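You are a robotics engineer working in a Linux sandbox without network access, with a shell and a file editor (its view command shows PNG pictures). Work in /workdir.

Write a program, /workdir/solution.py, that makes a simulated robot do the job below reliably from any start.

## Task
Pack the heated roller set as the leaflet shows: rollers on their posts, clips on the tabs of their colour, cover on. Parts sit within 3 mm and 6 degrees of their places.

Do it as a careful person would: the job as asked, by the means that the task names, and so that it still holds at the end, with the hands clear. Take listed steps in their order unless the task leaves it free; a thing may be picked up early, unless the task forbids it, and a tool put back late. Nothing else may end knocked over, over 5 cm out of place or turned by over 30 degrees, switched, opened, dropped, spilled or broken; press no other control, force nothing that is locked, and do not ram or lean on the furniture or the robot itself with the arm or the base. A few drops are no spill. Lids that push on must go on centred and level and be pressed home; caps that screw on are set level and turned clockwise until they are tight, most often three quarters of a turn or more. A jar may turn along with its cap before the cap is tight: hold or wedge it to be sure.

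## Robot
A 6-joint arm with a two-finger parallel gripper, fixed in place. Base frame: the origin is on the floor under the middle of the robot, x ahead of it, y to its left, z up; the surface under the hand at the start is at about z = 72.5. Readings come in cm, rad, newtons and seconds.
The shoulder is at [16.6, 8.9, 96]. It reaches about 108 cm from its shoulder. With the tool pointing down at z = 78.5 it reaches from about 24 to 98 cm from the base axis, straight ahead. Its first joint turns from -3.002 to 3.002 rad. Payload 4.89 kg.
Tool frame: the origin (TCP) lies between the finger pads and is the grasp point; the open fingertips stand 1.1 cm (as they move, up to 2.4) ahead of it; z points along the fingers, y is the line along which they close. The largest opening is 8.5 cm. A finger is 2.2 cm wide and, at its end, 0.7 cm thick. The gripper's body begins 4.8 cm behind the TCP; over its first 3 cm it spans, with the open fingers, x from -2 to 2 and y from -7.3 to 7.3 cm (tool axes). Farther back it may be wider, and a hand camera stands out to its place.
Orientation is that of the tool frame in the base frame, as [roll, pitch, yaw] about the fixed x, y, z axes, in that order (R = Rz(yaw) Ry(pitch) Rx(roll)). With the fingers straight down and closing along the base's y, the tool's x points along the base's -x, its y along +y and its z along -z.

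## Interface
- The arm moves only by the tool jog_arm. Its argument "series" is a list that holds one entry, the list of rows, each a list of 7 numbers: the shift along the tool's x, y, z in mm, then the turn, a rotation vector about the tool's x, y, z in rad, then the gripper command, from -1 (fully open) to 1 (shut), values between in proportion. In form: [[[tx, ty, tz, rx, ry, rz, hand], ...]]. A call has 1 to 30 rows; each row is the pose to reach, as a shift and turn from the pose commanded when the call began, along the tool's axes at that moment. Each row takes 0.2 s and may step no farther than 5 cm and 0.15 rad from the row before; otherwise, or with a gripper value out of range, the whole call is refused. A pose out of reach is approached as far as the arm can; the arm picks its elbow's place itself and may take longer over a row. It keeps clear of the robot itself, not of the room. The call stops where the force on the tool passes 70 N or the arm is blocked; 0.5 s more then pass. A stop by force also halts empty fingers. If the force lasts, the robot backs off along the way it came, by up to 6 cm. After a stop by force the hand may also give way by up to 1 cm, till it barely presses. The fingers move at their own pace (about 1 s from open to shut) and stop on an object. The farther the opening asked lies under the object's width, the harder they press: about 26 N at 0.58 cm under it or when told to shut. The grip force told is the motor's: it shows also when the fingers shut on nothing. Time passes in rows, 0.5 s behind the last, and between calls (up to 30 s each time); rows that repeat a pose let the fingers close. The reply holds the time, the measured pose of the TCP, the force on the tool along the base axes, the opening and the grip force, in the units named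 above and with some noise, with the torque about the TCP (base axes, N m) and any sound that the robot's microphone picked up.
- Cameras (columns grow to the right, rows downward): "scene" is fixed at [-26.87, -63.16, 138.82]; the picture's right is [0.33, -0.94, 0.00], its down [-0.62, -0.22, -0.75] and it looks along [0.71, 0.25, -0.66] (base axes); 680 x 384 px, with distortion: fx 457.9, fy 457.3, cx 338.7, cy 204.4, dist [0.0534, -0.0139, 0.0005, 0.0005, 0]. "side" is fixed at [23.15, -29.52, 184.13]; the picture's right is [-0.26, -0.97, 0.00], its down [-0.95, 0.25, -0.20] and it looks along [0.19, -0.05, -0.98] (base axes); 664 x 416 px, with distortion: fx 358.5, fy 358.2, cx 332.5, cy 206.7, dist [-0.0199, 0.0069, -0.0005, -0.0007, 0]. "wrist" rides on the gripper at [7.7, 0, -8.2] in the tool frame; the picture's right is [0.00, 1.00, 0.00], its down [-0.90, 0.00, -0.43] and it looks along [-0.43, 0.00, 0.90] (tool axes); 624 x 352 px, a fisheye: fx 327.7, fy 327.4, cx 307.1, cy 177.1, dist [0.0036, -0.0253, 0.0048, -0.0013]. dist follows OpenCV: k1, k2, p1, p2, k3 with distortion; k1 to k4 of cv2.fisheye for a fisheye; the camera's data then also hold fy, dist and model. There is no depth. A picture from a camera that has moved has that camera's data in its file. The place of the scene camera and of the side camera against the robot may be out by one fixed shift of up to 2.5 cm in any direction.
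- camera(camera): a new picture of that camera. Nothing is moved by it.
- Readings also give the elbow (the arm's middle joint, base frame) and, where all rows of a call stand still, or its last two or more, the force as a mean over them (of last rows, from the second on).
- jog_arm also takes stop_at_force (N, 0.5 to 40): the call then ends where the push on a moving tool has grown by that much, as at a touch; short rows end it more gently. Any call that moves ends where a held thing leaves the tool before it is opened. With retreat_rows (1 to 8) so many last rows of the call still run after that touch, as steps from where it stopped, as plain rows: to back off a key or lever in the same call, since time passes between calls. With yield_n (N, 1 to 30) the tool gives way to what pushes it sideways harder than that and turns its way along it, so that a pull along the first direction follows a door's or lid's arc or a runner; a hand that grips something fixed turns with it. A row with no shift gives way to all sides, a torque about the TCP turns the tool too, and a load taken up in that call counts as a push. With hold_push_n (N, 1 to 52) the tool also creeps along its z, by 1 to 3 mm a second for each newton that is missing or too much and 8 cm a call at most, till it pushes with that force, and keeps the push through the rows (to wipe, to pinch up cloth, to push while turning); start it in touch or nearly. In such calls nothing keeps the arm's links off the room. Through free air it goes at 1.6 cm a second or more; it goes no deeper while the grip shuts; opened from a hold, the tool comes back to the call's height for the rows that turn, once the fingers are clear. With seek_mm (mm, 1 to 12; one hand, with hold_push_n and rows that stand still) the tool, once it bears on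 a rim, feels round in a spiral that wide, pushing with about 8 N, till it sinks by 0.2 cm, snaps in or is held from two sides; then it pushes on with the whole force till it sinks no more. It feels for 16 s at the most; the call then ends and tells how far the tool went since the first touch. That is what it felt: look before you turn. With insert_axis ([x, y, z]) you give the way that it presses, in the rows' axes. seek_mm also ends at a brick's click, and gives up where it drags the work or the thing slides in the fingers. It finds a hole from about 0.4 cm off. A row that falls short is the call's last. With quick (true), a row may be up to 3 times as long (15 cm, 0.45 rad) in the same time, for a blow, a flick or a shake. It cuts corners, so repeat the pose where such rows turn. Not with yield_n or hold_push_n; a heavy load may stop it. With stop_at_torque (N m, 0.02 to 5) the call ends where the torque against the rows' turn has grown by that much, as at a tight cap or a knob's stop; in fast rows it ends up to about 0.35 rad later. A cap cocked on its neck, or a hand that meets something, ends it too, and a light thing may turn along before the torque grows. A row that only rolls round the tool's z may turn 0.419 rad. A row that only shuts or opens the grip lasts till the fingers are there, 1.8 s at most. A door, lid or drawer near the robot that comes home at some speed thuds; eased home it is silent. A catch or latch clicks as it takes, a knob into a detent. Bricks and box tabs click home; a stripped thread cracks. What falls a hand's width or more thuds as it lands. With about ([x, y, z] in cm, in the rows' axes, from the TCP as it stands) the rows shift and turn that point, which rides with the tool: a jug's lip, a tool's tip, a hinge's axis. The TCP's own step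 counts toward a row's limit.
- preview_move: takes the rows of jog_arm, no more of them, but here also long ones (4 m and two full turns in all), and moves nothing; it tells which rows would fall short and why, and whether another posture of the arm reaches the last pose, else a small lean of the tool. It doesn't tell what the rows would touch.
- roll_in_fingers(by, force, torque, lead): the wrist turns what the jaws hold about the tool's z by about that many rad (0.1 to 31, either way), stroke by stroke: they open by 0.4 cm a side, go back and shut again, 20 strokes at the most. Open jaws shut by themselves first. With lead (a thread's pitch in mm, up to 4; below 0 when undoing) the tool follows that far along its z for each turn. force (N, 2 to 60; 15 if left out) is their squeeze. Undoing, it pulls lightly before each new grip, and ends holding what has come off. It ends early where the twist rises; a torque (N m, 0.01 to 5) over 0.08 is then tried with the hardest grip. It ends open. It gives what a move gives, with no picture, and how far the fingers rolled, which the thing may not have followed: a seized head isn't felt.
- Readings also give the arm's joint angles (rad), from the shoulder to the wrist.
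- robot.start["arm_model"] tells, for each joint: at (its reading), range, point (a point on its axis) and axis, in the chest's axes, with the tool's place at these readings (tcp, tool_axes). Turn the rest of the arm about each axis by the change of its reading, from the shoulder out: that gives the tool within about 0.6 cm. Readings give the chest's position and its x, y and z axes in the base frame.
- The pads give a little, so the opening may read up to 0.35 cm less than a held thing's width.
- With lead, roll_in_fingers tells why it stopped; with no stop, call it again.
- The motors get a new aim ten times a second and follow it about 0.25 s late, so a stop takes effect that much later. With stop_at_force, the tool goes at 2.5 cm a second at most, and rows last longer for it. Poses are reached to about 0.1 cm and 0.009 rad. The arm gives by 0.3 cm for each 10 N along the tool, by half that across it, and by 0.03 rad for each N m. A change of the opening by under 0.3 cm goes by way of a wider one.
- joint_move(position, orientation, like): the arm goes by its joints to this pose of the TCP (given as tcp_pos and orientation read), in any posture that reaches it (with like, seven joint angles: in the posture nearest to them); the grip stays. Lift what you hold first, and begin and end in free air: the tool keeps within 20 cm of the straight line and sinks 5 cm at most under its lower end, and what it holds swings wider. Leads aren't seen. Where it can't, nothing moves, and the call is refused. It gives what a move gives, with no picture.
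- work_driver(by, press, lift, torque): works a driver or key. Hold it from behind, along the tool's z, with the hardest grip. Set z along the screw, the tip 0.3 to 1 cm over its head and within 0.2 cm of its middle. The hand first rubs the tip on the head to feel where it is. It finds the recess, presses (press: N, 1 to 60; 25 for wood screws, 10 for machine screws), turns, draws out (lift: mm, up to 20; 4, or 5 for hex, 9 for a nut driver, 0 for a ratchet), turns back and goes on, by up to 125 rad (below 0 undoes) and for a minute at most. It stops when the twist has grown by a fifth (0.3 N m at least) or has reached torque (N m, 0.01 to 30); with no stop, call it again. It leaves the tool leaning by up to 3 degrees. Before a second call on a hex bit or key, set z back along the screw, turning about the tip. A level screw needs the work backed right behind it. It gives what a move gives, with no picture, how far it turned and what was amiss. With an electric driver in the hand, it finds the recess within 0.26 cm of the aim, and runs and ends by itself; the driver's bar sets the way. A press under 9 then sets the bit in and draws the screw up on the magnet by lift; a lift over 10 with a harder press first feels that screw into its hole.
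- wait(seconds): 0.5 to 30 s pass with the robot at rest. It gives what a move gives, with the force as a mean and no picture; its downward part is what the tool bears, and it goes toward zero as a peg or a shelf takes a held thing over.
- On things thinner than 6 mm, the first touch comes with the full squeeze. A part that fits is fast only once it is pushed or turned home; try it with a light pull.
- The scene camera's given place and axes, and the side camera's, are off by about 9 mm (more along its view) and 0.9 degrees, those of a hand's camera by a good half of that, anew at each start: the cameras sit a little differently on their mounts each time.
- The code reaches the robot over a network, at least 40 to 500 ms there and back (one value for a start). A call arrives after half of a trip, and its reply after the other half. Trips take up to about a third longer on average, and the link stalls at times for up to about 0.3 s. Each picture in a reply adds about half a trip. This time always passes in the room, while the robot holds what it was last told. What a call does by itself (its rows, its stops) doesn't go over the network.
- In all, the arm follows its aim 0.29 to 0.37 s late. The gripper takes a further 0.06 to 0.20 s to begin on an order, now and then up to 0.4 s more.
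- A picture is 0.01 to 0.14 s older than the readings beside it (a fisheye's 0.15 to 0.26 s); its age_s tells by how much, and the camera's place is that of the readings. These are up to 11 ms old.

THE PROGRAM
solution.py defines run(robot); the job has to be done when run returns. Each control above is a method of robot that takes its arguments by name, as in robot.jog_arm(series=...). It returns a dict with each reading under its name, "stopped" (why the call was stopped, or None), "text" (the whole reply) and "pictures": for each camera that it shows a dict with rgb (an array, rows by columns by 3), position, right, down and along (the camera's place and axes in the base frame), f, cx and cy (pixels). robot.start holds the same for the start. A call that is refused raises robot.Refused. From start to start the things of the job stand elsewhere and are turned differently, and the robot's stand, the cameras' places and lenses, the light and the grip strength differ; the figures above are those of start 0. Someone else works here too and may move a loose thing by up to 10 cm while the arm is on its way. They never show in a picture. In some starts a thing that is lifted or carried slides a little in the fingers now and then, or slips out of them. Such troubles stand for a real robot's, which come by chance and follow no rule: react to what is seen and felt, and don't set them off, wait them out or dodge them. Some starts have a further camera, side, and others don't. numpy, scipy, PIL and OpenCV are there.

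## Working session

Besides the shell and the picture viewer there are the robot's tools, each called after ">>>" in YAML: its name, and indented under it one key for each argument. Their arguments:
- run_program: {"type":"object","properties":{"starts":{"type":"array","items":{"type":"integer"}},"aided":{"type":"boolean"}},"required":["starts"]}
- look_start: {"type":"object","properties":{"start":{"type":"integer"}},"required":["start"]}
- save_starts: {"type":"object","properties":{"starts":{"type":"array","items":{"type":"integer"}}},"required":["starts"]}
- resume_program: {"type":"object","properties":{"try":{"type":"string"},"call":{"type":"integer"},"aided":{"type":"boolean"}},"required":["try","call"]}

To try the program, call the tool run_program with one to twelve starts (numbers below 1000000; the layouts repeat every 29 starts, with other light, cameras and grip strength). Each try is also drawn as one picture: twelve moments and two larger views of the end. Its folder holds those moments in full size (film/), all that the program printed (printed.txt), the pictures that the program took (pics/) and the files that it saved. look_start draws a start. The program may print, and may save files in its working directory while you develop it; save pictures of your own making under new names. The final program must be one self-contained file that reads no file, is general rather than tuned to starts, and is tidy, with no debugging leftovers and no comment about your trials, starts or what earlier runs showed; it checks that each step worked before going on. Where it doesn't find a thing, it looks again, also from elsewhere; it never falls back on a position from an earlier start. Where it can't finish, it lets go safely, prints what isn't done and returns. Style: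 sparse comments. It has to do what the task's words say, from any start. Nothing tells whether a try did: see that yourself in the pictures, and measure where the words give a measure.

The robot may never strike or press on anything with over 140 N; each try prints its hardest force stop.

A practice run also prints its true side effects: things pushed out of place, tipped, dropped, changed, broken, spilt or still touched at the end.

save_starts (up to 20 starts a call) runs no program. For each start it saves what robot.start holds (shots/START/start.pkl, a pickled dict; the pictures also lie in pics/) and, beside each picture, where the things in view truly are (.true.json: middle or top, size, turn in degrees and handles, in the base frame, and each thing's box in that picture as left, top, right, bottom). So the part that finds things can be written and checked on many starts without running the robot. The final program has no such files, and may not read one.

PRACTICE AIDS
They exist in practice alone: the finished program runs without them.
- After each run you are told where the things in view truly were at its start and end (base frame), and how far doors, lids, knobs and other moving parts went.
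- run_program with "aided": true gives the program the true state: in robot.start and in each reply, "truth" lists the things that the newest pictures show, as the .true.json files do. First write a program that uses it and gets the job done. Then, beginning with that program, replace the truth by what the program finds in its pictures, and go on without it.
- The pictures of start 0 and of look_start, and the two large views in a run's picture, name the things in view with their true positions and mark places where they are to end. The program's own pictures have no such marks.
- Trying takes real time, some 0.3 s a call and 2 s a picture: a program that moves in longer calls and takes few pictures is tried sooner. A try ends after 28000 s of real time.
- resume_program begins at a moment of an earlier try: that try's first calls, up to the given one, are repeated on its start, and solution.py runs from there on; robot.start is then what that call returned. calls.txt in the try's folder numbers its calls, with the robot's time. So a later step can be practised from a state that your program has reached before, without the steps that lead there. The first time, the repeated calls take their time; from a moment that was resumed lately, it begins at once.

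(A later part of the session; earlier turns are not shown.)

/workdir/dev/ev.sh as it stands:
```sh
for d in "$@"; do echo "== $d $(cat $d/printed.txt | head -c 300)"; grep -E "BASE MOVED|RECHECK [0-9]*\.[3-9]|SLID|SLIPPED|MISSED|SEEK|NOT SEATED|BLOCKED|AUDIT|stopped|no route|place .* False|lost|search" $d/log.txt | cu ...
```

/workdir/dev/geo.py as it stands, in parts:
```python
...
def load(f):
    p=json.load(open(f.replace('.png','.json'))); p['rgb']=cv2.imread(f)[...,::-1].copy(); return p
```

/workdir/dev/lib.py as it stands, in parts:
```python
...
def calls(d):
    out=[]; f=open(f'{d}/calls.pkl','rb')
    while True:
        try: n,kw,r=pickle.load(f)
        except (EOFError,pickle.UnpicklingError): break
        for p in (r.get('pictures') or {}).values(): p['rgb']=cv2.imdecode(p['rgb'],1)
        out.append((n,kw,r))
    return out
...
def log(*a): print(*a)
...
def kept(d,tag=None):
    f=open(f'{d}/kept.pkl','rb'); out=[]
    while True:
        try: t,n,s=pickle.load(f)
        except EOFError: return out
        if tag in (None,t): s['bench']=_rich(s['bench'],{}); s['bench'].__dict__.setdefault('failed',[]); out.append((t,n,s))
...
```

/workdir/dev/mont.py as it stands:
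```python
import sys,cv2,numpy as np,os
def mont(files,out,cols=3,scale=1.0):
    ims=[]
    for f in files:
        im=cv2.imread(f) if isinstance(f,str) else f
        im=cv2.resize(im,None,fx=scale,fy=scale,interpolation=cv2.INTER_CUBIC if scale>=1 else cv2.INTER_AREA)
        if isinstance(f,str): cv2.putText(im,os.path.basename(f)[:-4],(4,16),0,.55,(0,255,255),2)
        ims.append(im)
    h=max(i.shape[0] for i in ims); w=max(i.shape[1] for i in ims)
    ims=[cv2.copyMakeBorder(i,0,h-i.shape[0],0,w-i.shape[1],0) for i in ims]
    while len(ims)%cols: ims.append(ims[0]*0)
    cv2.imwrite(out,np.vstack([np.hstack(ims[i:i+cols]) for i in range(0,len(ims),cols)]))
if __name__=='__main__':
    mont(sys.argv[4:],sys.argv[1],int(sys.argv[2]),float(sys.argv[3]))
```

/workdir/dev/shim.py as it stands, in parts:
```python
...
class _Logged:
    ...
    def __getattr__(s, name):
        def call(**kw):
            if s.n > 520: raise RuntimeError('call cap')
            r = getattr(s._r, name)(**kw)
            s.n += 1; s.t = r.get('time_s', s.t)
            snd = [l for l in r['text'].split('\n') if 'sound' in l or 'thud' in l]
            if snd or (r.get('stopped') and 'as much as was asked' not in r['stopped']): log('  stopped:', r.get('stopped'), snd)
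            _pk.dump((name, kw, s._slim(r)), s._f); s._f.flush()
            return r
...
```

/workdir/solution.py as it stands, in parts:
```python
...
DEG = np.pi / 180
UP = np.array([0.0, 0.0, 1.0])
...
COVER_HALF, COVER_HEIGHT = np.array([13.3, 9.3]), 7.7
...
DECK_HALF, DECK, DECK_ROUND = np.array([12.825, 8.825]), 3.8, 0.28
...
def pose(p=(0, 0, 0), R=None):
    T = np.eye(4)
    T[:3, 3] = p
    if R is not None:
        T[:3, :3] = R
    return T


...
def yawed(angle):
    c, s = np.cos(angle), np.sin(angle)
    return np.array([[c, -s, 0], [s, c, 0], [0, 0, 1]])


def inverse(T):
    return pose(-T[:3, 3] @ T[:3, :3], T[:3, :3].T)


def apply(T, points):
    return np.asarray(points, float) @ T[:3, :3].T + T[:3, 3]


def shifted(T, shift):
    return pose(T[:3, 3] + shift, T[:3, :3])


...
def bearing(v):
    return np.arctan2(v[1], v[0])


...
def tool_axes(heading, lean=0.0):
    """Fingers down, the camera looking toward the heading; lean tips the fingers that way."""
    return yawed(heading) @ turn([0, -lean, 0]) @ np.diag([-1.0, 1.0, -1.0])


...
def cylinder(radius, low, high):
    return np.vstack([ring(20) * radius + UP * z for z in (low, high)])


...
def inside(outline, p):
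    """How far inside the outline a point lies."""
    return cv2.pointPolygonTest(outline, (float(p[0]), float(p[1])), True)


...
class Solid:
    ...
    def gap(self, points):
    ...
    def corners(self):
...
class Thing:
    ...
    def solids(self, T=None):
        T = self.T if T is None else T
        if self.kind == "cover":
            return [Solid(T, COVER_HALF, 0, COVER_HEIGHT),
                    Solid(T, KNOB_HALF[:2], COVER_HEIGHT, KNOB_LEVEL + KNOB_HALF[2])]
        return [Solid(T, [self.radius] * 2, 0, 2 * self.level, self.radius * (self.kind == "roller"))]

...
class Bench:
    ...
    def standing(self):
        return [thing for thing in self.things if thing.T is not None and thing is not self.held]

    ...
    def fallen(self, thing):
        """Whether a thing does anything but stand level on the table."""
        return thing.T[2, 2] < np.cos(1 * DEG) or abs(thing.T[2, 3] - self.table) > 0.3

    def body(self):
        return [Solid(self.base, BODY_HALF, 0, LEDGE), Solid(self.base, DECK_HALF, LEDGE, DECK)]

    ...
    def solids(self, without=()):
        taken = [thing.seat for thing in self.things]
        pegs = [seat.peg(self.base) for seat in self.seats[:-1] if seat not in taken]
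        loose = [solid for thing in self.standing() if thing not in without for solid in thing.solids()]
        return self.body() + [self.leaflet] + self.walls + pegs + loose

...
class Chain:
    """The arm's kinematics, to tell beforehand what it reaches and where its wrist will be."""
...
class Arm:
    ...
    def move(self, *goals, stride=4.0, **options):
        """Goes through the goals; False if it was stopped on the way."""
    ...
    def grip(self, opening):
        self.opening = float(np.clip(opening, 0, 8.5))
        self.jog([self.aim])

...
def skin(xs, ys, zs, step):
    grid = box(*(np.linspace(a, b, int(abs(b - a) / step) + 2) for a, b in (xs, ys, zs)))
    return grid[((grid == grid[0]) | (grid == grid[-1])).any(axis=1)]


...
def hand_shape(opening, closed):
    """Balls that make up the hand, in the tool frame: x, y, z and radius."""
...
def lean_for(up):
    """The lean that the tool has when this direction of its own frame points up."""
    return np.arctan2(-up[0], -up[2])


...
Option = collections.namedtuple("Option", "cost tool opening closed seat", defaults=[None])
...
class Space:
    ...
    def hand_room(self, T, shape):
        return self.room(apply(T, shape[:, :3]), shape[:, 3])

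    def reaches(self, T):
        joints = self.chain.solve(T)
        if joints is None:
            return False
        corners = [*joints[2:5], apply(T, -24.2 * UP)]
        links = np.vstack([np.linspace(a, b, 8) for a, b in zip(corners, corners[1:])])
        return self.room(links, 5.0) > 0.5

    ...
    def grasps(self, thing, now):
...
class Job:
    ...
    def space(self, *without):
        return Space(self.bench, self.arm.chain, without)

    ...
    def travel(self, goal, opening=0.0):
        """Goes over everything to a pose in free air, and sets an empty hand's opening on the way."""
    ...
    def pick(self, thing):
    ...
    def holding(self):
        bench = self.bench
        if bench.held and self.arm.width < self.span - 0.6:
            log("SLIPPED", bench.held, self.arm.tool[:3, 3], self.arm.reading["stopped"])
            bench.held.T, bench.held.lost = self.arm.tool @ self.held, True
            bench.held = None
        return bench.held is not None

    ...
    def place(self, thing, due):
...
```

```bash
cd /workdir/dev; cat > x_setup.py <<'E'


_choose = Job.choose
def _points(th, T):
    x = th.radius
    return apply(T, skin((-x, x), (-x, x), (0, 2 * th.level), 0.4) if th.kind == 'clip' else np.vstack([cylinder(x, z, z + 0.3) for z in np.arange(0, 5.8, 0.3)]))

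def _target(job, th, sp, where, rng):
    B = job.bench
    if where.startswith('deck'):
        return apply(B.base, (*(rng.uniform(-1, 1, 2) * (DECK_HALF - 1.5)), DECK)), None
    if where == 'oncover':
        c = B.things[-1]
        return apply(c.T, (*(rng.uniform(-1, 1, 2) * (COVER_HALF - 3.5)), COVER_HEIGHT)), None
    near = {'base': B.body()[0], 'leaflet': B.leaflet, 'cover': B.things[-1].solids()[0]}.get(where)
    if where == 'others':
        o = [t for t in B.standing() if not t.seat and t is not th and t.kind == 'roller']
        near = o[rng.integers(len(o))].solids()[0] if o else B.body()[0]
    while True:
        p = apply(B.base, (*rng.uniform(-65, 65, 2), 0))
        e = inside(B.outline, p)
        if e > 4 and (e < 7 and np.linalg.norm(p[:2]) < 92 if near is None else 0 < near.gap(p + UP) < 4):
            return p, near

def _set_up(job, th, where, rng):
    B, arm = job.bench, job.arm
    if th.kind == 'cover':
        if not job.pick(th): return
        sp = job.space()
        for _ in range(50):
            T = B.base @ pose((rng.uniform(-4, 4), rng.choice([-1, 1]) * rng.uniform(2.5, 4), DECK + 6), yawed(rng.choice([0, np.pi]) + rng.choice([-1, 1]) * rng.uniform(0.1, 0.5)))
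            tool = T @ inverse(job.held)
            if sp.reaches(tool) and sp.reaches(shifted(tool, 5 * UP)) and B.leaflet.gap(th.solids(T)[0].corners()).min() > 1: break
        option = Option(0, tool, job.span + 1, job.span)
    else:
        sp = job.space(th); lying = where != 'deckup'
        G = [g for g in sp.grasps(th, arm.aim) if abs((th.T[:3, 1] @ g.tool[:3, 1])) > 0.9 or th.kind == 'roller']
        G = [g for g in G if (41 < abs(lean_for(th.T[:3, 2] @ g.tool[:3, :3])) / DEG < 50 if lying else abs(lean_for(th.T[:3, 2] @ g.tool[:3, :3])) < 0.01)]
        rng.shuffle(G)
        hs = hand_shape(round(G[0].opening, 1), round(G[0].closed, 1))
        G = [g for g in G if sp.hand_room(g.tool, hs) > 0.4 and sp.reaches(g.tool) and sp.reaches(shifted(g.tool, 13 * UP))][:1]
        if not G: return log('SETUP no grasp')
        g = G[0]; held = inverse(g.tool) @ th.T
        if th.kind == 'roller': held = held @ pose(R=yawed(bearing(held[1]) - np.pi / 2))
        up = min((held[:3, 0], -held[:3, 0]), key=lambda u: abs(lean_for(u))) if lying else held[:3, 2]
        hs = hand_shape(round(g.closed + 0.8, 1), round(g.closed, 1)); option = None
        for _ in range(2500):
            p, near = _target(job, th, sp, where, rng)
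            R = tool_axes(rng.uniform(0, 6.3), lean_for(up))
            tool = pose(p + UP * (th.radius if lying else th.level) - R @ apply(held, UP * th.level), R)
            P = _points(th, tool @ held)
            if near is not None and near.gap(P).min() > 0.9: continue
            if min(s.gap(P[P[:, 2] > p[2] + 0.25]).min() for s in sp.solids) < 0.2: continue
            lift = next((l for l in (0, 0.25, 0.5) if sp.hand_room(shifted(tool, l * UP), hs) > 0.1), None)
            if lift is not None and sp.reaches(tool) and sp.reaches(shifted(tool, 12 * UP)):
                option = Option(0, shifted(tool, lift * UP), g.closed + 0.8, g.closed); break
        if option is None: return log('SETUP no target', where)
        rel = inverse(pose(th.T[:3, 3])) @ g.tool
        job.plan_grasp = lambda t, *w: g._replace(tool=pose(t.T[:3, 3]) @ rel)
        ok = job.pick(th)
        del job.plan_grasp
        if not ok: return log('SETUP no pick')
    hover = shifted(option.tool, UP * (4 if th.kind == 'cover' else max(B.table + 14.5 - (option.tool @ job.held)[2, 3], 5)))
    if not job.travel(hover):
        log('SETUP no travel')
        return job.holding() and job.place(th, False)
    arm.move(hover, option.tool, stride=0.5, stop_at_force=4)
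    if not job.holding(): return
    arm.grip(option.opening)
    T = arm.tool @ job.held
    log('SETUP', where, th, apply(T, UP * th.level), T[:3, 2], 'in base', apply(inverse(B.base) @ T, UP * th.level))
    arm.move(shifted(arm.aim, 14 * UP))
    th.T, th.lost, B.held = pose(apply(B.base, (*rng.uniform(-12, 12, 2), 12))), True, None

def _choose_set_up(job):
    th = _choose(job)
    if not hasattr(job, 'stages'):
        job.rng = np.random.default_rng(int(abs(job.mount[0, 3]) * 1e4) % 100000); job.stages = [2, 7, 11, 16, 18]
    n = sum(bool(t.seat) for t in job.bench.things)
    if th is not None and job.stages and n >= job.stages[0] and not job.bench.fallen(th):
        job.stages.pop(0)
        _set_up(job, th, 'askew' if th.kind == 'cover' else job.rng.choice(['deck', 'deck', 'deck', 'deckup', 'base', 'leaflet', 'cover', 'oncover', 'others', 'edge']), job.rng)
        return None
    return th
Job.choose = _choose_set_up
E
sed -i 's/s.n > 520/s.n > 900/' shim.py; sed -i 's/BASE MOVED|/SETUP|BASE MOVED|/' ev.sh; cat build.sh; sh build.sh x_setup.py; python3 -c "import ast;ast.parse(open('/workdir/solution.py').read())"; grep -c SETUP ../solution.py
cat > q10.py <<'E'
from lib import *
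import types
exec(open('x_setup.py').read())
d='../runs/014_start87'
S=pickle.load(open(d+'/calls.pkl','rb'))[2]; K=kept(d,'released')
rng=np.random.default_rng(1)
for idx,where in ((1,'deck'),(6,'deck'),(10,'leaflet'),(14,'deck'),(14,'oncover'),(3,'edge'),(8,'others')):
    s=K[idx][2]; job=object.__new__(Job); job.bench=s['bench']; job.arm=types.SimpleNamespace(chain=Chain(S),aim=s['aim']); job.pick=lambda t: print('pick ok') 
    th=[t for t in job.bench.things if not t.seat][0]; t=time.time(); _set_up(job,th,where,rng); print(where,th,time.time()-t)
E
python3 q10.py
```

```text
cd /workdir; cat src/*.py $1 dev/shim.py > solution.py; python -m pyflakes solution.py 2>/dev/null; python -c "import ast;ast.parse(open('solution.py').read())"
0
SETUP no target deck
deck a purple clip 16.38658308982849
SETUP no target deck
deck a purple roller 22.478702545166016
pick ok
SETUP no pick
leaflet a pink roller 1.511387825012207
pick ok
SETUP no pick
deck a teal roller 0.8791086673736572
pick ok
SETUP no pick
oncover a teal roller 0.7394838333129883
SETUP no target edge
edge a purple clip 24.481558322906494
SETUP no target others
others a purple roller 39.20723271369934cat: x_setup.py: No such file or directory
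```

```bash
cd /workdir/dev; python3 - <<'E'
s=open('x_setup.py').read()
a=s.index("        G = [g for g in G if sp.hand_room"); b=s.index("        rel = inverse")
s=s[:a]+'''        G = [g._replace(tool=g.tool @ pose(-0.7 * UP)) for g in G]
        G = list(itertools.islice((g for g in G if sp.hand_room(g.tool, hs) > 0.4 and sp.reaches(g.tool) and sp.reaches(shifted(g.tool, 13 * UP))), 8))
        if not G: return log('SETUP no grasp')
        hs = hand_shape(round(G[0].closed + 0.6, 1), round(G[0].closed, 1)); option = None
        for k in range(3000):
            g = G[k % len(G)]; held = inverse(g.tool) @ th.T
            if th.kind == 'roller': held = held @ pose(R=yawed(bearing(held[1]) - np.pi / 2))
            up = min((held[:3, 0], -held[:3, 0]), key=lambda u: abs(lean_for(u))) if lying else held[:3, 2]
            p, near = _target(job, th, sp, where, rng)
            R = tool_axes(rng.uniform(0, 6.3), lean_for(up))
            tool = pose(p + UP * (th.radius if lying else th.level) - R @ apply(held, UP * th.level), R)
            P = _points(th, tool @ held)
            if near is not None and near.gap(P).min() > 0.9: continue
            if min(s.gap(P[P[:, 2] > p[2] + 0.25]).min() for s in sp.solids) < 0.15: continue
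            lift = next((l for l in (0, 0.3, 0.6) if sp.hand_room(shifted(tool, l * UP), hs) > 0.05), None)
            if lift is not None and sp.reaches(tool) and sp.reaches(shifted(tool, 12 * UP)):
                option = Option(0, shifted(tool, lift * UP), g.closed + 0.6, g.closed); break
        if option is None: return log('SETUP no target', where)
'''+s[b:]
open('x_setup.py','w').write(s)
E
python3 q10.py; sh build.sh dev/x_setup.py; grep -c SETUP ../solution.py
```

```text
pick ok
SETUP no pick
deck a purple clip 1.0550873279571533
pick ok
SETUP no pick
deck a purple roller 11.480909585952759
pick ok
SETUP no pick
leaflet a pink roller 0.819730281829834
pick ok
SETUP no pick
deck a teal roller 2.4243710041046143
pick ok
SETUP no pick
oncover a teal roller 0.16346335411071777
pick ok
SETUP no pick
edge a purple clip 0.054666757583618164
pick ok
SETUP no pick
others a purple roller 1.0786323547363281
5
```

>>> run_program:
  starts: [77,78,12,13,14,16,18,22,24,27]
  aided: true

```text
start 77: the program ran to its end; ended at 1287 s after 425 calls; force stops 0; side effects: none; picture: runs/015_start77/film.png
truly, at the start (base frame, cm): large roller middle [46.4, -41.1, 75.5], turned -36.0 degrees; large roller middle [36.1, -17.8, 75.5], turned -103.0 degrees; large roller middle [33.0, -35.5, 75.5], turned -61.0 degrees; large roller middle [65.3, -31.3, 75.5], turned 134.0 degrees; medium roller middle [52.0, 6.5, 75.5], turned -110.0 degrees; medium roller middle [40.3, -11.4, 75.5], turned -78.0 degrees; medium roller middle [45.4, -27.5, 75.5], turned -71.0 degrees; medium roller middle [52.2, -25.2, 75.5], turned 31.0 degrees; small roller middle [55.6, -59.8, 75.5], turned -143.0 degrees; small roller middle [62.2, 4.9, 75.5],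 turned -117.0 degrees; small roller middle [30.4, -43.8, 75.5], turned -107.0 degrees; small roller middle [39.2, -33.6, 75.5], turned 149.0 degrees; roller clip middle [67.3, 11.1, 74.2], turned 43.0 degrees; roller clip middle [87.0, 27.0, 74.2], turned -44.0 degrees; roller clip middle [52.1, -0.2, 74.2], turned 111.0 degrees; roller clip middle [92.8, 33.4, 74.2], turned -175.0 degrees
truly, at the end (base frame, cm): large roller middle [73.3, -10.4, 79.3], turned -1.0 degrees; large roller middle [77.2, -6.4, 79.3], turned 84.0 degrees; large roller middle [69.3, -14.4, 79.3], turned -45.0 degrees; large roller middle [65.3, -18.3, 79.3], turned -151.0 degrees; medium roller middle [78.2, 14.3, 75.5], turned 16.0 degrees; medium roller middle [69.2, -6.3, 79.3], turned -73.0 degrees; medium roller middle [61.2, -14.2, 79.3], turned -77.0 degrees; medium roller middle [65.3, -10.3, 79.3], turned 6.0 degrees; small roller middle [55.6, -59.8, 75.5], turned -143.0 degrees; small roller middle [62.2, 4.9, 75.5], turned -117.0 degrees; small roller middle [30.4, -43.8, 75.5], turned -107.0 degrees; small roller middle [39.2, -33.6, 75.5], turned 149.0 degrees; roller clip middle [63.6, -22.4, 78.0], turned 45.0 degrees; roller clip middle [61.5, -20.4, 78.0], turned -135.0 degrees; roller clip middle [57.5, -16.5, 78.0], turned 45.0 degrees; roller clip middle [59.4, -18.3, 78.0], turned -135.0 degrees
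Not done: a pink roller could not be seated.
Not done: a pink roller is not in its place.
Not done: a teal roller is not in its place.
Not done: a teal roller is not in its place.
Not done: a teal roller is not in its place.
Not done: a teal roller is not in its place.
Not done: the cover is not in its place.

start 78: the program ran to its end; ended at 1146 s after 421 calls; force stops 0; side effects: none; picture: runs/015_start78/film.png
truly, at the start (base frame, cm): large roller middle [27.3, -73.1, 75.5], turned 178.0 degrees; large roller middle [34.1, -82.1, 75.5], turned -164.0 degrees; large roller middle [42.3, -96.7, 75.5], turned 4.0 degrees; large roller middle [34.9, -93.1, 75.5], turned 7.0 degrees; medium roller middle [47.7, -75.5, 75.5], turned -140.0 degrees; medium roller middle [32.9, -65.5, 75.5], turned 71.0 degrees; medium roller middle [40.0, -64.8, 75.5], turned 142.0 degrees; medium roller middle [8.8, -73.8, 75.5], turned -61.0 degrees; small roller middle [22.5, -91.1, 75.5], turned -31.0 degrees; small roller middle [46.5, -80.9, 75.5], turned -96.0 degrees; small roller middle [25.5, -63.6, 75.5], turned -163.0 degrees; small roller middle [19.6, -84.0, 75.5], turned 94.0 degrees; roller clip middle [50.4, -39.9, 74.2], turned 71.0 degrees; roller clip middle [65.6, -30.4, 74.2], turned 133.0 degrees; roller clip middle [42.6, -50.4, 74.2], turned 73.0 degrees; roller clip middle [79.2, -9.2, 74.2], turned 74.0 degrees
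truly, at the end (base frame, cm): large roller middle [66.6, -52.3, 79.3], turned -118.0 degrees; large roller middle [54.8, -64.2, 79.3], turned -78.0 degrees; large roller middle [62.8, -56.2, 79.3], turned -31.0 degrees; large roller middle [58.7, -60.2, 79.3], turned -18.0 degrees; medium roller middle [54.7, -56.1, 79.3], turned -135.0 degrees; medium roller middle [50.7, -60.0, 79.3], turned 106.0 degrees; medium roller middle [58.6, -52.2, 79.3], turned 176.0 degrees; medium roller middle [62.5, -48.2, 79.3], turned -85.0 degrees; small roller middle [54.7, -48.3, 79.3], turned -16.0 degrees; small roller middle [58.8, -44.4, 79.3], turned -123.0 degrees; small roller middle [50.8, -52.2, 79.3], turned -148.0 degrees; small roller middle [46.9, -56.2, 79.3], turned 149.0 degrees; roller clip middle [50.9, -66.2, 78.0], turned 45.0 degrees; roller clip middle [53.1, -68.2, 78.0], turned 45.0 degrees; roller clip middle [48.8, -64.2, 78.0], turned -136.0 degrees; roller clip middle [46.8, -62.1, 78.0], turned 45.0 degrees

start 12: the program ran to its end; ended at 669 s after 288 calls; force stops 0; side effects: none; picture: runs/015_start12/film.png
truly, at the start (base frame, cm): large roller middle [26.1, -53.5, 75.5], turned 143.0 degrees; large roller middle [25.5, -71.9, 75.5], turned 13.0 degrees; large roller middle [16.7, -63.8, 75.5], turned 6.0 degrees; large roller middle [30.3, -57.4, 75.5], turned 130.0 degrees; medium roller middle [50.9, -16.0, 75.5], turned 98.0 degrees; medium roller middle [37.8, -84.7, 75.5], turned 20.0 degrees; medium roller middle [9.8, -60.5, 75.5], turned -53.0 degrees; medium roller middle [11.8, -75.2, 75.5], turned -30.0 degrees; small roller middle [34.4, -73.4, 75.5], turned 172.0 degrees; small roller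 middle [32.7, -63.0, 75.5], turned -85.0 degrees; small roller middle [45.3, -24.8, 75.5], turned -167.0 degrees; small roller middle [46.4, -61.1, 75.5], turned -117.0 degrees; roller clip middle [66.0, -10.6, 74.2], turned -36.0 degrees; roller clip middle [62.0, -20.8, 74.2], turned 44.0 degrees; roller clip middle [41.9, -27.8, 74.2], turned 72.0 degrees; roller clip middle [63.1, -28.5, 74.2], turned -112.0 degrees
truly, at the end (base frame, cm): large roller middle [26.1, -53.5, 75.5], turned 143.0 degrees; large roller middle [25.5, -71.9, 75.5], turned 13.0 degrees; large roller middle [16.7, -63.8, 75.5], turned 6.0 degrees; large roller middle [30.3, -57.4, 75.5], turned 130.0 degrees; medium roller middle [50.9, -16.0, 75.5], turned 98.0 degrees; medium roller middle [37.8, -84.7, 75.5], turned 20.0 degrees; medium roller middle [9.8, -60.5, 75.5], turned -53.0 degrees; medium roller middle [11.8, -75.2, 75.5], turned -30.0 degrees; small roller middle [34.4, -73.4, 75.5], turned 172.0 degrees; small roller middle [32.7, -63.0, 75.5], turned -85.0 degrees; small roller middle [45.3, -24.8, 75.5], turned -167.0 degrees; small roller middle [46.4, -61.1, 75.5], turned -117.0 degrees; roller clip middle [43.9, -52.0, 78.0], turned -135.0 degrees; roller clip middle [45.8, -54.1, 78.0], turned 45.0 degrees; roller clip middle [41.8, -50.1, 78.0], turned 45.0 degrees; roller clip middle [0.4, -71.5, 73.4], turned -110.0 degrees
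Not done: a pink clip could not be seated.
Not done: a pink clip is not in its place.
Not done: a purple roller is not in its place.
Not done: a purple roller is not in its place.
Not done: a purple roller is not in its place.
Not done: a purple roller is not in its place.
Not done: a pink roller is not in its place.
Not done: a pink roller is not in its place.
Not done: a pink roller is not in its place.
Not done: a pink roller is not in its place.
Not done: a teal roller is not in its place.
Not done: a teal roller is not in its place.
Not done: a teal roller is not in its place.
Not done: a teal roller is not in its place.
Not done: the cover is not in its place.

start 13: the program ran to its end; ended at 759 s after 300 calls; force stops 0; side effects: none; picture: runs/015_start13/film.png
truly, at the start (base frame, cm): large roller middle [29.5, -58.8, 75.5], turned -34.0 degrees; large roller middle [54.1, -47.6, 75.5], turned 63.0 degrees; large roller middle [33.2, -71.9, 75.5], turned -153.0 degrees; large roller middle [39.2, -56.9, 75.5], turned -122.0 degrees; medium roller middle [19.4, -42.1, 75.5], turned 144.0 degrees; medium roller middle [24.7, -45.2, 75.5], turned 172.0 degrees; medium roller middle [23.8, -53.6, 75.5], turned -129.0 degrees; medium roller middle [41.2, -19.9, 75.5], turned 166.0 degrees; small roller middle [29.0, -39.1, 75.5], turned 42.0 degrees; small roller middle [15.3, -64.5, 75.5], turned -35.0 degrees; small roller middle [40.9, -62.8, 75.5], turned 5.0 degrees; small roller middle [35.3, -46.3, 75.5], turned 53.0 degrees; roller clip middle [29.2, -26.7, 74.2], turned 86.0 degrees; roller clip middle [46.3, -11.8, 74.2], turned -11.0 degrees; roller clip middle [33.7, -23.6, 74.2], turned -61.0 degrees; roller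 clip middle [50.2, -14.2, 74.2], turned 122.0 degrees
truly, at the end (base frame, cm): large roller middle [51.7, -39.0, 79.3], turned -9.0 degrees; large roller middle [59.7, -31.0, 79.3], turned 98.0 degrees; large roller middle [47.7, -42.9, 79.3], turned -59.0 degrees; large roller middle [55.7, -35.0, 79.3], turned -58.0 degrees; medium roller middle [43.5, -38.8, 79.3], turned -170.0 degrees; medium roller middle [51.5, -30.8, 79.3], turned -113.0 degrees; medium roller middle [47.5, -34.9, 79.3], turned -75.0 degrees; medium roller middle [55.5, -26.9, 79.3], turned -95.0 degrees; small roller middle [47.7, -27.2, 79.3], turned 23.0 degrees; small roller middle [39.9, -34.9, 79.3], turned 40.0 degrees; small roller middle [43.7, -31.1, 79.3], turned 30.0 degrees; small roller middle [51.7, -23.1, 79.3], turned 29.0 degrees; roller clip middle [46.5, -47.6, 78.0], turned 39.0 degrees; roller clip middle [43.6, -44.8, 78.0], turned -135.0 degrees; roller clip middle [41.8, -42.9, 78.0], turned -135.0 degrees; roller clip middle [39.8, -40.9, 78.0], turned 45.0 degrees
Not done: the base was not found.
Not done: the cover is not in its place.

start 14: the program ran to its end; ended at 820 s after 343 calls; force stops 0; side effects: none; picture: runs/015_start14/film.png
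truly, at the start (base frame, cm): large roller middle [46.1, -61.8, 75.5], turned 60.0 degrees; large roller middle [53.4, -67.3, 75.5], turned 122.0 degrees; large roller middle [18.9, -69.7, 75.5], turned -87.0 degrees; large roller middle [33.3, -61.6, 75.5], turned 55.0 degrees; medium roller middle [49.3, -71.7, 75.5], turned 127.0 degrees; medium roller middle [35.4, -47.2, 75.5], turned -78.0 degrees; medium roller middle [26.2, -64.2, 75.5], turned 57.0 degrees; medium roller middle [44.5, -54.1, 75.5], turned -128.0 degrees; small roller middle [29.0, -77.3, 75.5], turned -68.0 degrees; small roller middle [62.5, -57.2, 75.5], turned 83.0 degrees; small roller middle [40.1, -37.7, 75.5], turned 119.0 degrees; small roller middle [27.6, -44.2, 75.5], turned -128.0 degrees; roller clip middle [68.7, -53.6, 74.2], turned 123.0 degrees; roller clip middle [65.7, -15.7, 74.2], turned -150.0 degrees; roller clip middle [71.8, -33.7, 74.2], turned -63.0 degrees; roller clip middle [35.7, -33.7, 74.2], turned -87.0 degrees
truly, at the end (base frame, cm): large roller middle [54.8, -50.0, 79.3], turned 135.0 degrees; large roller middle [66.6, -38.2, 79.3], turned 111.0 degrees; large roller middle [62.7, -42.1, 79.3], turned -62.0 degrees; large roller middle [58.8, -46.1, 79.3], turned 89.0 degrees; medium roller middle [62.5, -34.0, 79.3], turned -47.0 degrees; medium roller middle [54.7, -42.0, 79.3], turned -93.0 degrees; medium roller middle [50.6, -45.9, 79.3], turned 92.0 degrees; medium roller middle [58.6, -38.0, 79.3], turned -163.0 degrees; small roller middle [46.9, -42.1, 79.3], turned -4.0 degrees; small roller middle [50.9, -38.2, 79.3], turned 87.0 degrees; small roller middle [54.7, -34.2, 79.3], turned -178.0 degrees; small roller middle [58.8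, -30.2, 79.3], turned 87.0 degrees; roller clip middle [52.8, -54.0, 78.0], turned 45.0 degrees; roller clip middle [50.8, -52.0, 78.0], turned 45.0 degrees; roller clip middle [46.8, -48.0, 78.0], turned -135.0 degrees; roller clip middle [48.9, -50.1, 78.0], turned -135.0 degrees

start 16: the program ran to its end; ended at 1258 s after 487 calls; force stops 0; side effects: none; picture: runs/015_start16/film.png
truly, at the start (base frame, cm): large roller middle [37.5, -37.3, 75.5], turned 86.0 degrees; large roller middle [20.8, -57.3, 75.5], turned -125.0 degrees; large roller middle [28.2, -48.0, 75.5], turned 170.0 degrees; large roller middle [65.7, -52.7, 75.5], turned 4.0 degrees; medium roller middle [41.4, -54.3, 75.5], turned -70.0 degrees; medium roller middle [14.7, -68.8, 75.5], turned -15.0 degrees; medium roller middle [28.2, -56.6, 75.5], turned 35.0 degrees; medium roller middle [44.3, -85.8, 75.5], turned -148.0 degrees; small roller middle [43.9, -65.0, 75.5], turned -140.0 degrees; small roller middle [29.0, -69.8, 75.5], turned -74.0 degrees; small roller middle [40.0, -31.9, 75.5], turned -82.0 degrees; small roller middle [22.6, -43.7, 75.5], turned 41.0 degrees; roller clip middle [72.9, -13.0, 74.2], turned 44.0 degrees; roller clip middle [89.6, 1.1, 74.2], turned -104.0 degrees; roller clip middle [71.9, -4.9, 74.2], turned 157.0 degrees; roller clip middle [64.5, -19.3, 74.2], turned -73.0 degrees
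truly, at the end (base frame, cm): large roller middle [62.8, -42.1, 79.3], turned 81.0 degrees; large roller middle [66.6, -38.2, 79.3], turned 140.0 degrees; large roller middle [58.8, -46.1, 79.3], turned -135.0 degrees; large roller middle [54.8, -49.9, 79.3], turned 72.0 degrees; medium roller middle [54.7, -41.9, 79.3], turned -36.0 degrees; medium roller middle [62.5, -34.1, 79.3], turned -49.0 degrees; medium roller middle [50.8, -45.9, 79.3], turned 70.0 degrees; medium roller middle [58.6, -38.1, 79.3], turned -123.0 degrees; small roller middle [58.7, -30.2, 79.3], turned -115.0 degrees; small roller middle [54.7, -34.1, 79.3], turned -39.0 degrees; small roller middle [50.9, -38.2, 79.3], turned -97.0 degrees; small roller middle [46.8, -42.1, 79.3], turned 84.0 degrees; roller clip middle [31.4, -50.5, 74.2], turned 30.0 degrees; roller clip middle [53.0, -54.3, 78.0], turned -134.0 degrees; roller clip middle [67.6, -20.4, 74.2], turned 70.0 degrees; roller clip middle [46.7, -47.9, 78.0], turned -139.0 degrees
Not done: a purple clip could not be seated.
Not done: a purple clip is not in its place.
Not done: a pink clip is not in its place.
Not done: the cover is not in its place.

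start 18: the program ran to its end; ended at 1107 s after 425 calls; force stops 0; side effects: none; picture: runs/015_start18/film.png
truly, at the start (base frame, cm): large roller middle [25.7, -58.0, 75.5], turned 126.0 degrees; large roller middle [19.0, -66.0, 75.5], turned 44.0 degrees; large roller middle [44.8, -55.2, 75.5], turned 179.0 degrees; large roller middle [51.4, -58.7, 75.5], turned -146.0 degrees; medium roller middle [65.0, -71.8, 75.5], turned -118.0 degrees; medium roller middle [64.8, -60.3, 75.5], turned 98.0 degrees; medium roller middle [29.5, -70.8, 75.5], turned 51.0 degrees; medium roller middle [36.0, -78.8, 75.5], turned 156.0 degrees; small roller middle [56.7, -64.2, 75.5], turned -28.0 degrees; small roller middle [71.5, -55.4, 75.5], turned -146.0 degrees; small roller middle [56.8, -87.2, 75.5], turned 97.0 degrees; small roller middle [51.3, -74.5, 75.5], turned 18.0 degrees; roller clip middle [91.8, 1.2, 74.2], turned -55.0 degrees; roller clip middle [81.8, -1.5, 74.2], turned -29.0 degrees; roller clip middle [63.3, -15.1, 74.2], turned 150.0 degrees; roller clip middle [67.9, -16.8, 74.2], turned 105.0 degrees
truly, at the end (base frame, cm): large roller middle [65.9, -46.0, 79.3], turned -170.0 degrees; large roller middle [73.8, -38.1, 79.3], turned 115.0 degrees; large roller middle [61.8, -49.9, 79.3], turned -108.0 degrees; large roller middle [69.7, -42.1, 79.3], turned -131.0 degrees; medium roller middle [65.7, -37.9, 79.3], turned -53.0 degrees; medium roller middle [61.7, -41.9, 79.3], turned 113.0 degrees; medium roller middle [57.7, -45.9, 79.3], turned 93.0 degrees; medium roller middle [69.6, -34.1, 79.3], turned -6.0 degrees; small roller middle [53.9, -42.1, 79.3], turned 27.0 degrees; small roller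 middle [65.8, -30.1, 79.3], turned -6.0 degrees; small roller middle [61.8, -34.2, 79.3], turned 81.0 degrees; small roller middle [57.9, -38.1, 79.3], turned 43.0 degrees; roller clip middle [60.0, -54.1, 78.0], turned -133.0 degrees; roller clip middle [38.7, -50.3, 74.2], turned -150.0 degrees; roller clip middle [54.0, -48.0, 78.0], turned 45.0 degrees; roller clip middle [56.0, -50.0, 78.0], turned 45.0 degrees
Not done: a purple clip could not be seated.
Not done: a purple clip is not in its place.
Not done: the cover is not in its place.

start 22: the program ran to its end; ended at 983 s after 348 calls; force stops 0; side effects: none; picture: runs/015_start22/film.png
truly, at the start (base frame, cm): large roller middle [29.3, -67.8, 75.5], turned 20.0 degrees; large roller middle [30.4, -47.3, 75.5], turned 151.0 degrees; large roller middle [35.2, -78.0, 75.5], turned 129.0 degrees; large roller middle [52.7, -62.5, 75.5], turned -48.0 degrees; medium roller middle [26.9, -80.1, 75.5], turned 110.0 degrees; medium roller middle [45.4, -59.3, 75.5], turned -123.0 degrees; medium roller middle [58.7, -71.2, 75.5], turned 119.0 degrees; medium roller middle [40.4, -37.4, 75.5], turned 8.0 degrees; small roller middle [56.1, -66.1, 75.5], turned 19.0 degrees; small roller middle [40.5, -64.0, 75.5], turned -103.0 degrees; small roller middle [48.3, -73.0, 75.5], turned -131.0 degrees; small roller middle [42.4, -89.2, 75.5], turned -158.0 degrees; roller clip middle [63.0, -22.5, 74.2], turned 115.0 degrees; roller clip middle [93.8, -5.8, 74.2], turned -178.0 degrees; roller clip middle [82.3, -4.9, 74.2], turned 164.0 degrees; roller clip middle [51.0, -32.3, 74.2], turned 111.0 degrees
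truly, at the end (base frame, cm): large roller middle [58.4, -53.5, 79.3], turned 116.0 degrees; large roller middle [62.3, -49.6, 79.3], turned -153.0 degrees; large roller middle [70.2, -41.7, 79.3], turned -157.0 degrees; large roller middle [66.3, -45.7, 79.3], turned -43.0 degrees; medium roller middle [62.1, -41.6, 79.3], turned 141.0 degrees; medium roller middle [66.1, -37.6, 79.3], turned -69.0 degrees; medium roller middle [58.1, -45.5, 79.3], turned 135.0 degrees; medium roller middle [54.2, -49.4, 79.3], turned 54.0 degrees; small roller middle [62.2, -33.7, 79.3], turned 13.0 degrees; small roller middle [50.3, -45.6, 79.3], turned -37.0 degrees; small roller middle [54.3, -41.7, 79.3], turned -126.0 degrees; small roller middle [58.3, -37.7, 79.3], turned -153.0 degrees; roller clip middle [56.5, -57.7, 78.0], turned 45.0 degrees; roller clip middle [54.4, -55.6, 78.0], turned 45.0 degrees; roller clip middle [50.3, -51.5, 78.0], turned 46.0 degrees; roller clip middle [52.4, -53.5, 78.0], turned 45.0 degrees

start 24: the program ran to its end; ended at 1517 s after 555 calls; force stops 0; side effects: none; picture: runs/015_start24/film.png
truly, at the start (base frame, cm): large roller middle [15.0, -62.0, 75.5], turned 156.0 degrees; large roller middle [64.9, -51.1, 75.5], turned -75.0 degrees; large roller middle [32.6, -47.7, 75.5], turned 86.0 degrees; large roller middle [16.5, -53.0, 75.5], turned 177.0 degrees; medium roller middle [57.5, -20.6, 75.5], turned 133.0 degrees; medium roller middle [38.9, -53.2, 75.5], turned 31.0 degrees; medium roller middle [59.8, -61.0, 75.5], turned 74.0 degrees; medium roller middle [25.9, -49.9, 75.5], turned -14.0 degrees; small roller middle [32.6, -61.2, 75.5], turned 73.0 degrees; small roller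 middle [45.6, -60.5, 75.5], turned 130.0 degrees; small roller middle [18.1, -66.2, 75.5], turned -126.0 degrees; small roller middle [33.6, -73.2, 75.5], turned -142.0 degrees; roller clip middle [37.5, -37.6, 74.2], turned 57.0 degrees; roller clip middle [87.7, -2.5, 74.2], turned -3.0 degrees; roller clip middle [40.9, -28.3, 74.2], turned 79.0 degrees; roller clip middle [49.0, -17.2, 74.2], turned -71.0 degrees
truly, at the end (base frame, cm): large roller middle [58.8, -46.1, 79.3], turned -149.0 degrees; large roller middle [62.7, -42.0, 79.3], turned -49.0 degrees; large roller middle [66.6, -38.1, 79.3], turned 60.0 degrees; large roller middle [70.5, -20.4, 75.5], turned -68.0 degrees; medium roller middle [58.6, -38.0, 79.3], turned 119.0 degrees; medium roller middle [62.6, -34.0, 79.3], turned 137.0 degrees; medium roller middle [54.6, -41.9, 79.3], turned -20.0 degrees; medium roller middle [50.6, -45.8, 79.3], turned 21.0 degrees; small roller middle [50.8, -38.2, 79.3], turned 87.0 degrees; small roller middle [54.8, -34.2, 79.3], turned 145.0 degrees; small roller middle [58.7, -30.2, 79.3], turned -50.0 degrees; small roller middle [46.9, -42.1, 79.3], turned -96.0 degrees; roller clip middle [52.9, -54.1, 78.0], turned 45.0 degrees; roller clip middle [31.5, -50.4, 74.2], turned -150.0 degrees; roller clip middle [48.9, -50.1, 78.0], turned 45.0 degrees; roller clip middle [46.9, -48.0, 78.0], turned -135.0 degrees
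Not done: a purple clip could not be seated.
Not done: a purple clip is not in its place.
Not done: a purple roller is not in its place.
Not done: the cover is not in its place.

start 27: the program ran to its end; ended at 1688 s after 581 calls; force stops 0; side effects: none; picture: runs/015_start27/film.png
truly, at the start (base frame, cm): large roller middle [38.2, -80.9, 75.5], turned -45.0 degrees; large roller middle [14.8, -82.9, 75.5], turned 75.0 degrees; large roller middle [24.3, -57.4, 75.5], turned -78.0 degrees; large roller middle [17.0, -62.6, 75.5], turned -33.0 degrees; medium roller middle [31.8, -73.4, 75.5], turned 178.0 degrees; medium roller middle [17.0, -77.3, 75.5], turned -52.0 degrees; medium roller middle [40.0, -65.5, 75.5], turned 78.0 degrees; medium roller middle [30.0, -63.0, 75.5], turned 157.0 degrees; small roller middle [46.4, -92.8, 75.5], turned 3.0 degrees; small roller middle [39.5, -40.9, 75.5], turned -150.0 degrees; small roller middle [29.4, -49.5, 75.5], turned 77.0 degrees; small roller middle [58.7, -65.9, 75.5], turned -116.0 degrees; roller clip middle [52.9, -29.0, 74.2], turned -159.0 degrees; roller clip middle [58.3, -31.5, 74.2], turned -157.0 degrees; roller clip middle [41.4, -36.3, 74.2], turned -58.0 degrees; roller clip middle [62.5, -23.6, 74.2], turned 88.0 degrees
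truly, at the end (base frame, cm): large roller middle [51.3, -60.7, 79.3], turned 40.0 degrees; large roller middle [59.2, -52.8, 79.3], turned 80.0 degrees; large roller middle [55.2, -56.7, 79.3], turned -3.0 degrees; large roller middle [63.2, -48.7, 79.3], turned -6.0 degrees; medium roller middle [59.0, -44.7, 79.3], turned 164.0 degrees; medium roller middle [47.1, -56.5, 79.3], turned 3.0 degrees; medium roller middle [55.0, -48.6, 79.3], turned 33.0 degrees; medium roller middle [51.1, -52.6, 79.3], turned -148.0 degrees; small roller middle [51.2, -44.8, 79.3], turned -22.0 degrees; small roller middle [47.2, -48.7, 79.3], turned -165.0 degrees; small roller middle [43.3, -52.7, 79.3], turned 122.0 degrees; small roller middle [55.2, -40.8, 79.3], turned -74.0 degrees; roller clip middle [49.4, -64.8, 78.0], turned -135.0 degrees; roller clip middle [47.4, -62.8, 78.0], turned -135.0 degrees; roller clip middle [21.9, -70.1, 74.2], turned -150.0 degrees; roller clip middle [45.3, -60.7, 78.0], turned 45.0 degrees
Not done: a pink clip could not be seated.
Not done: a pink clip is not in its place.
Not done: a teal clip is not in its place.
Not done: a teal clip is not in its place.
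Not done: the cover is not in its place.
```

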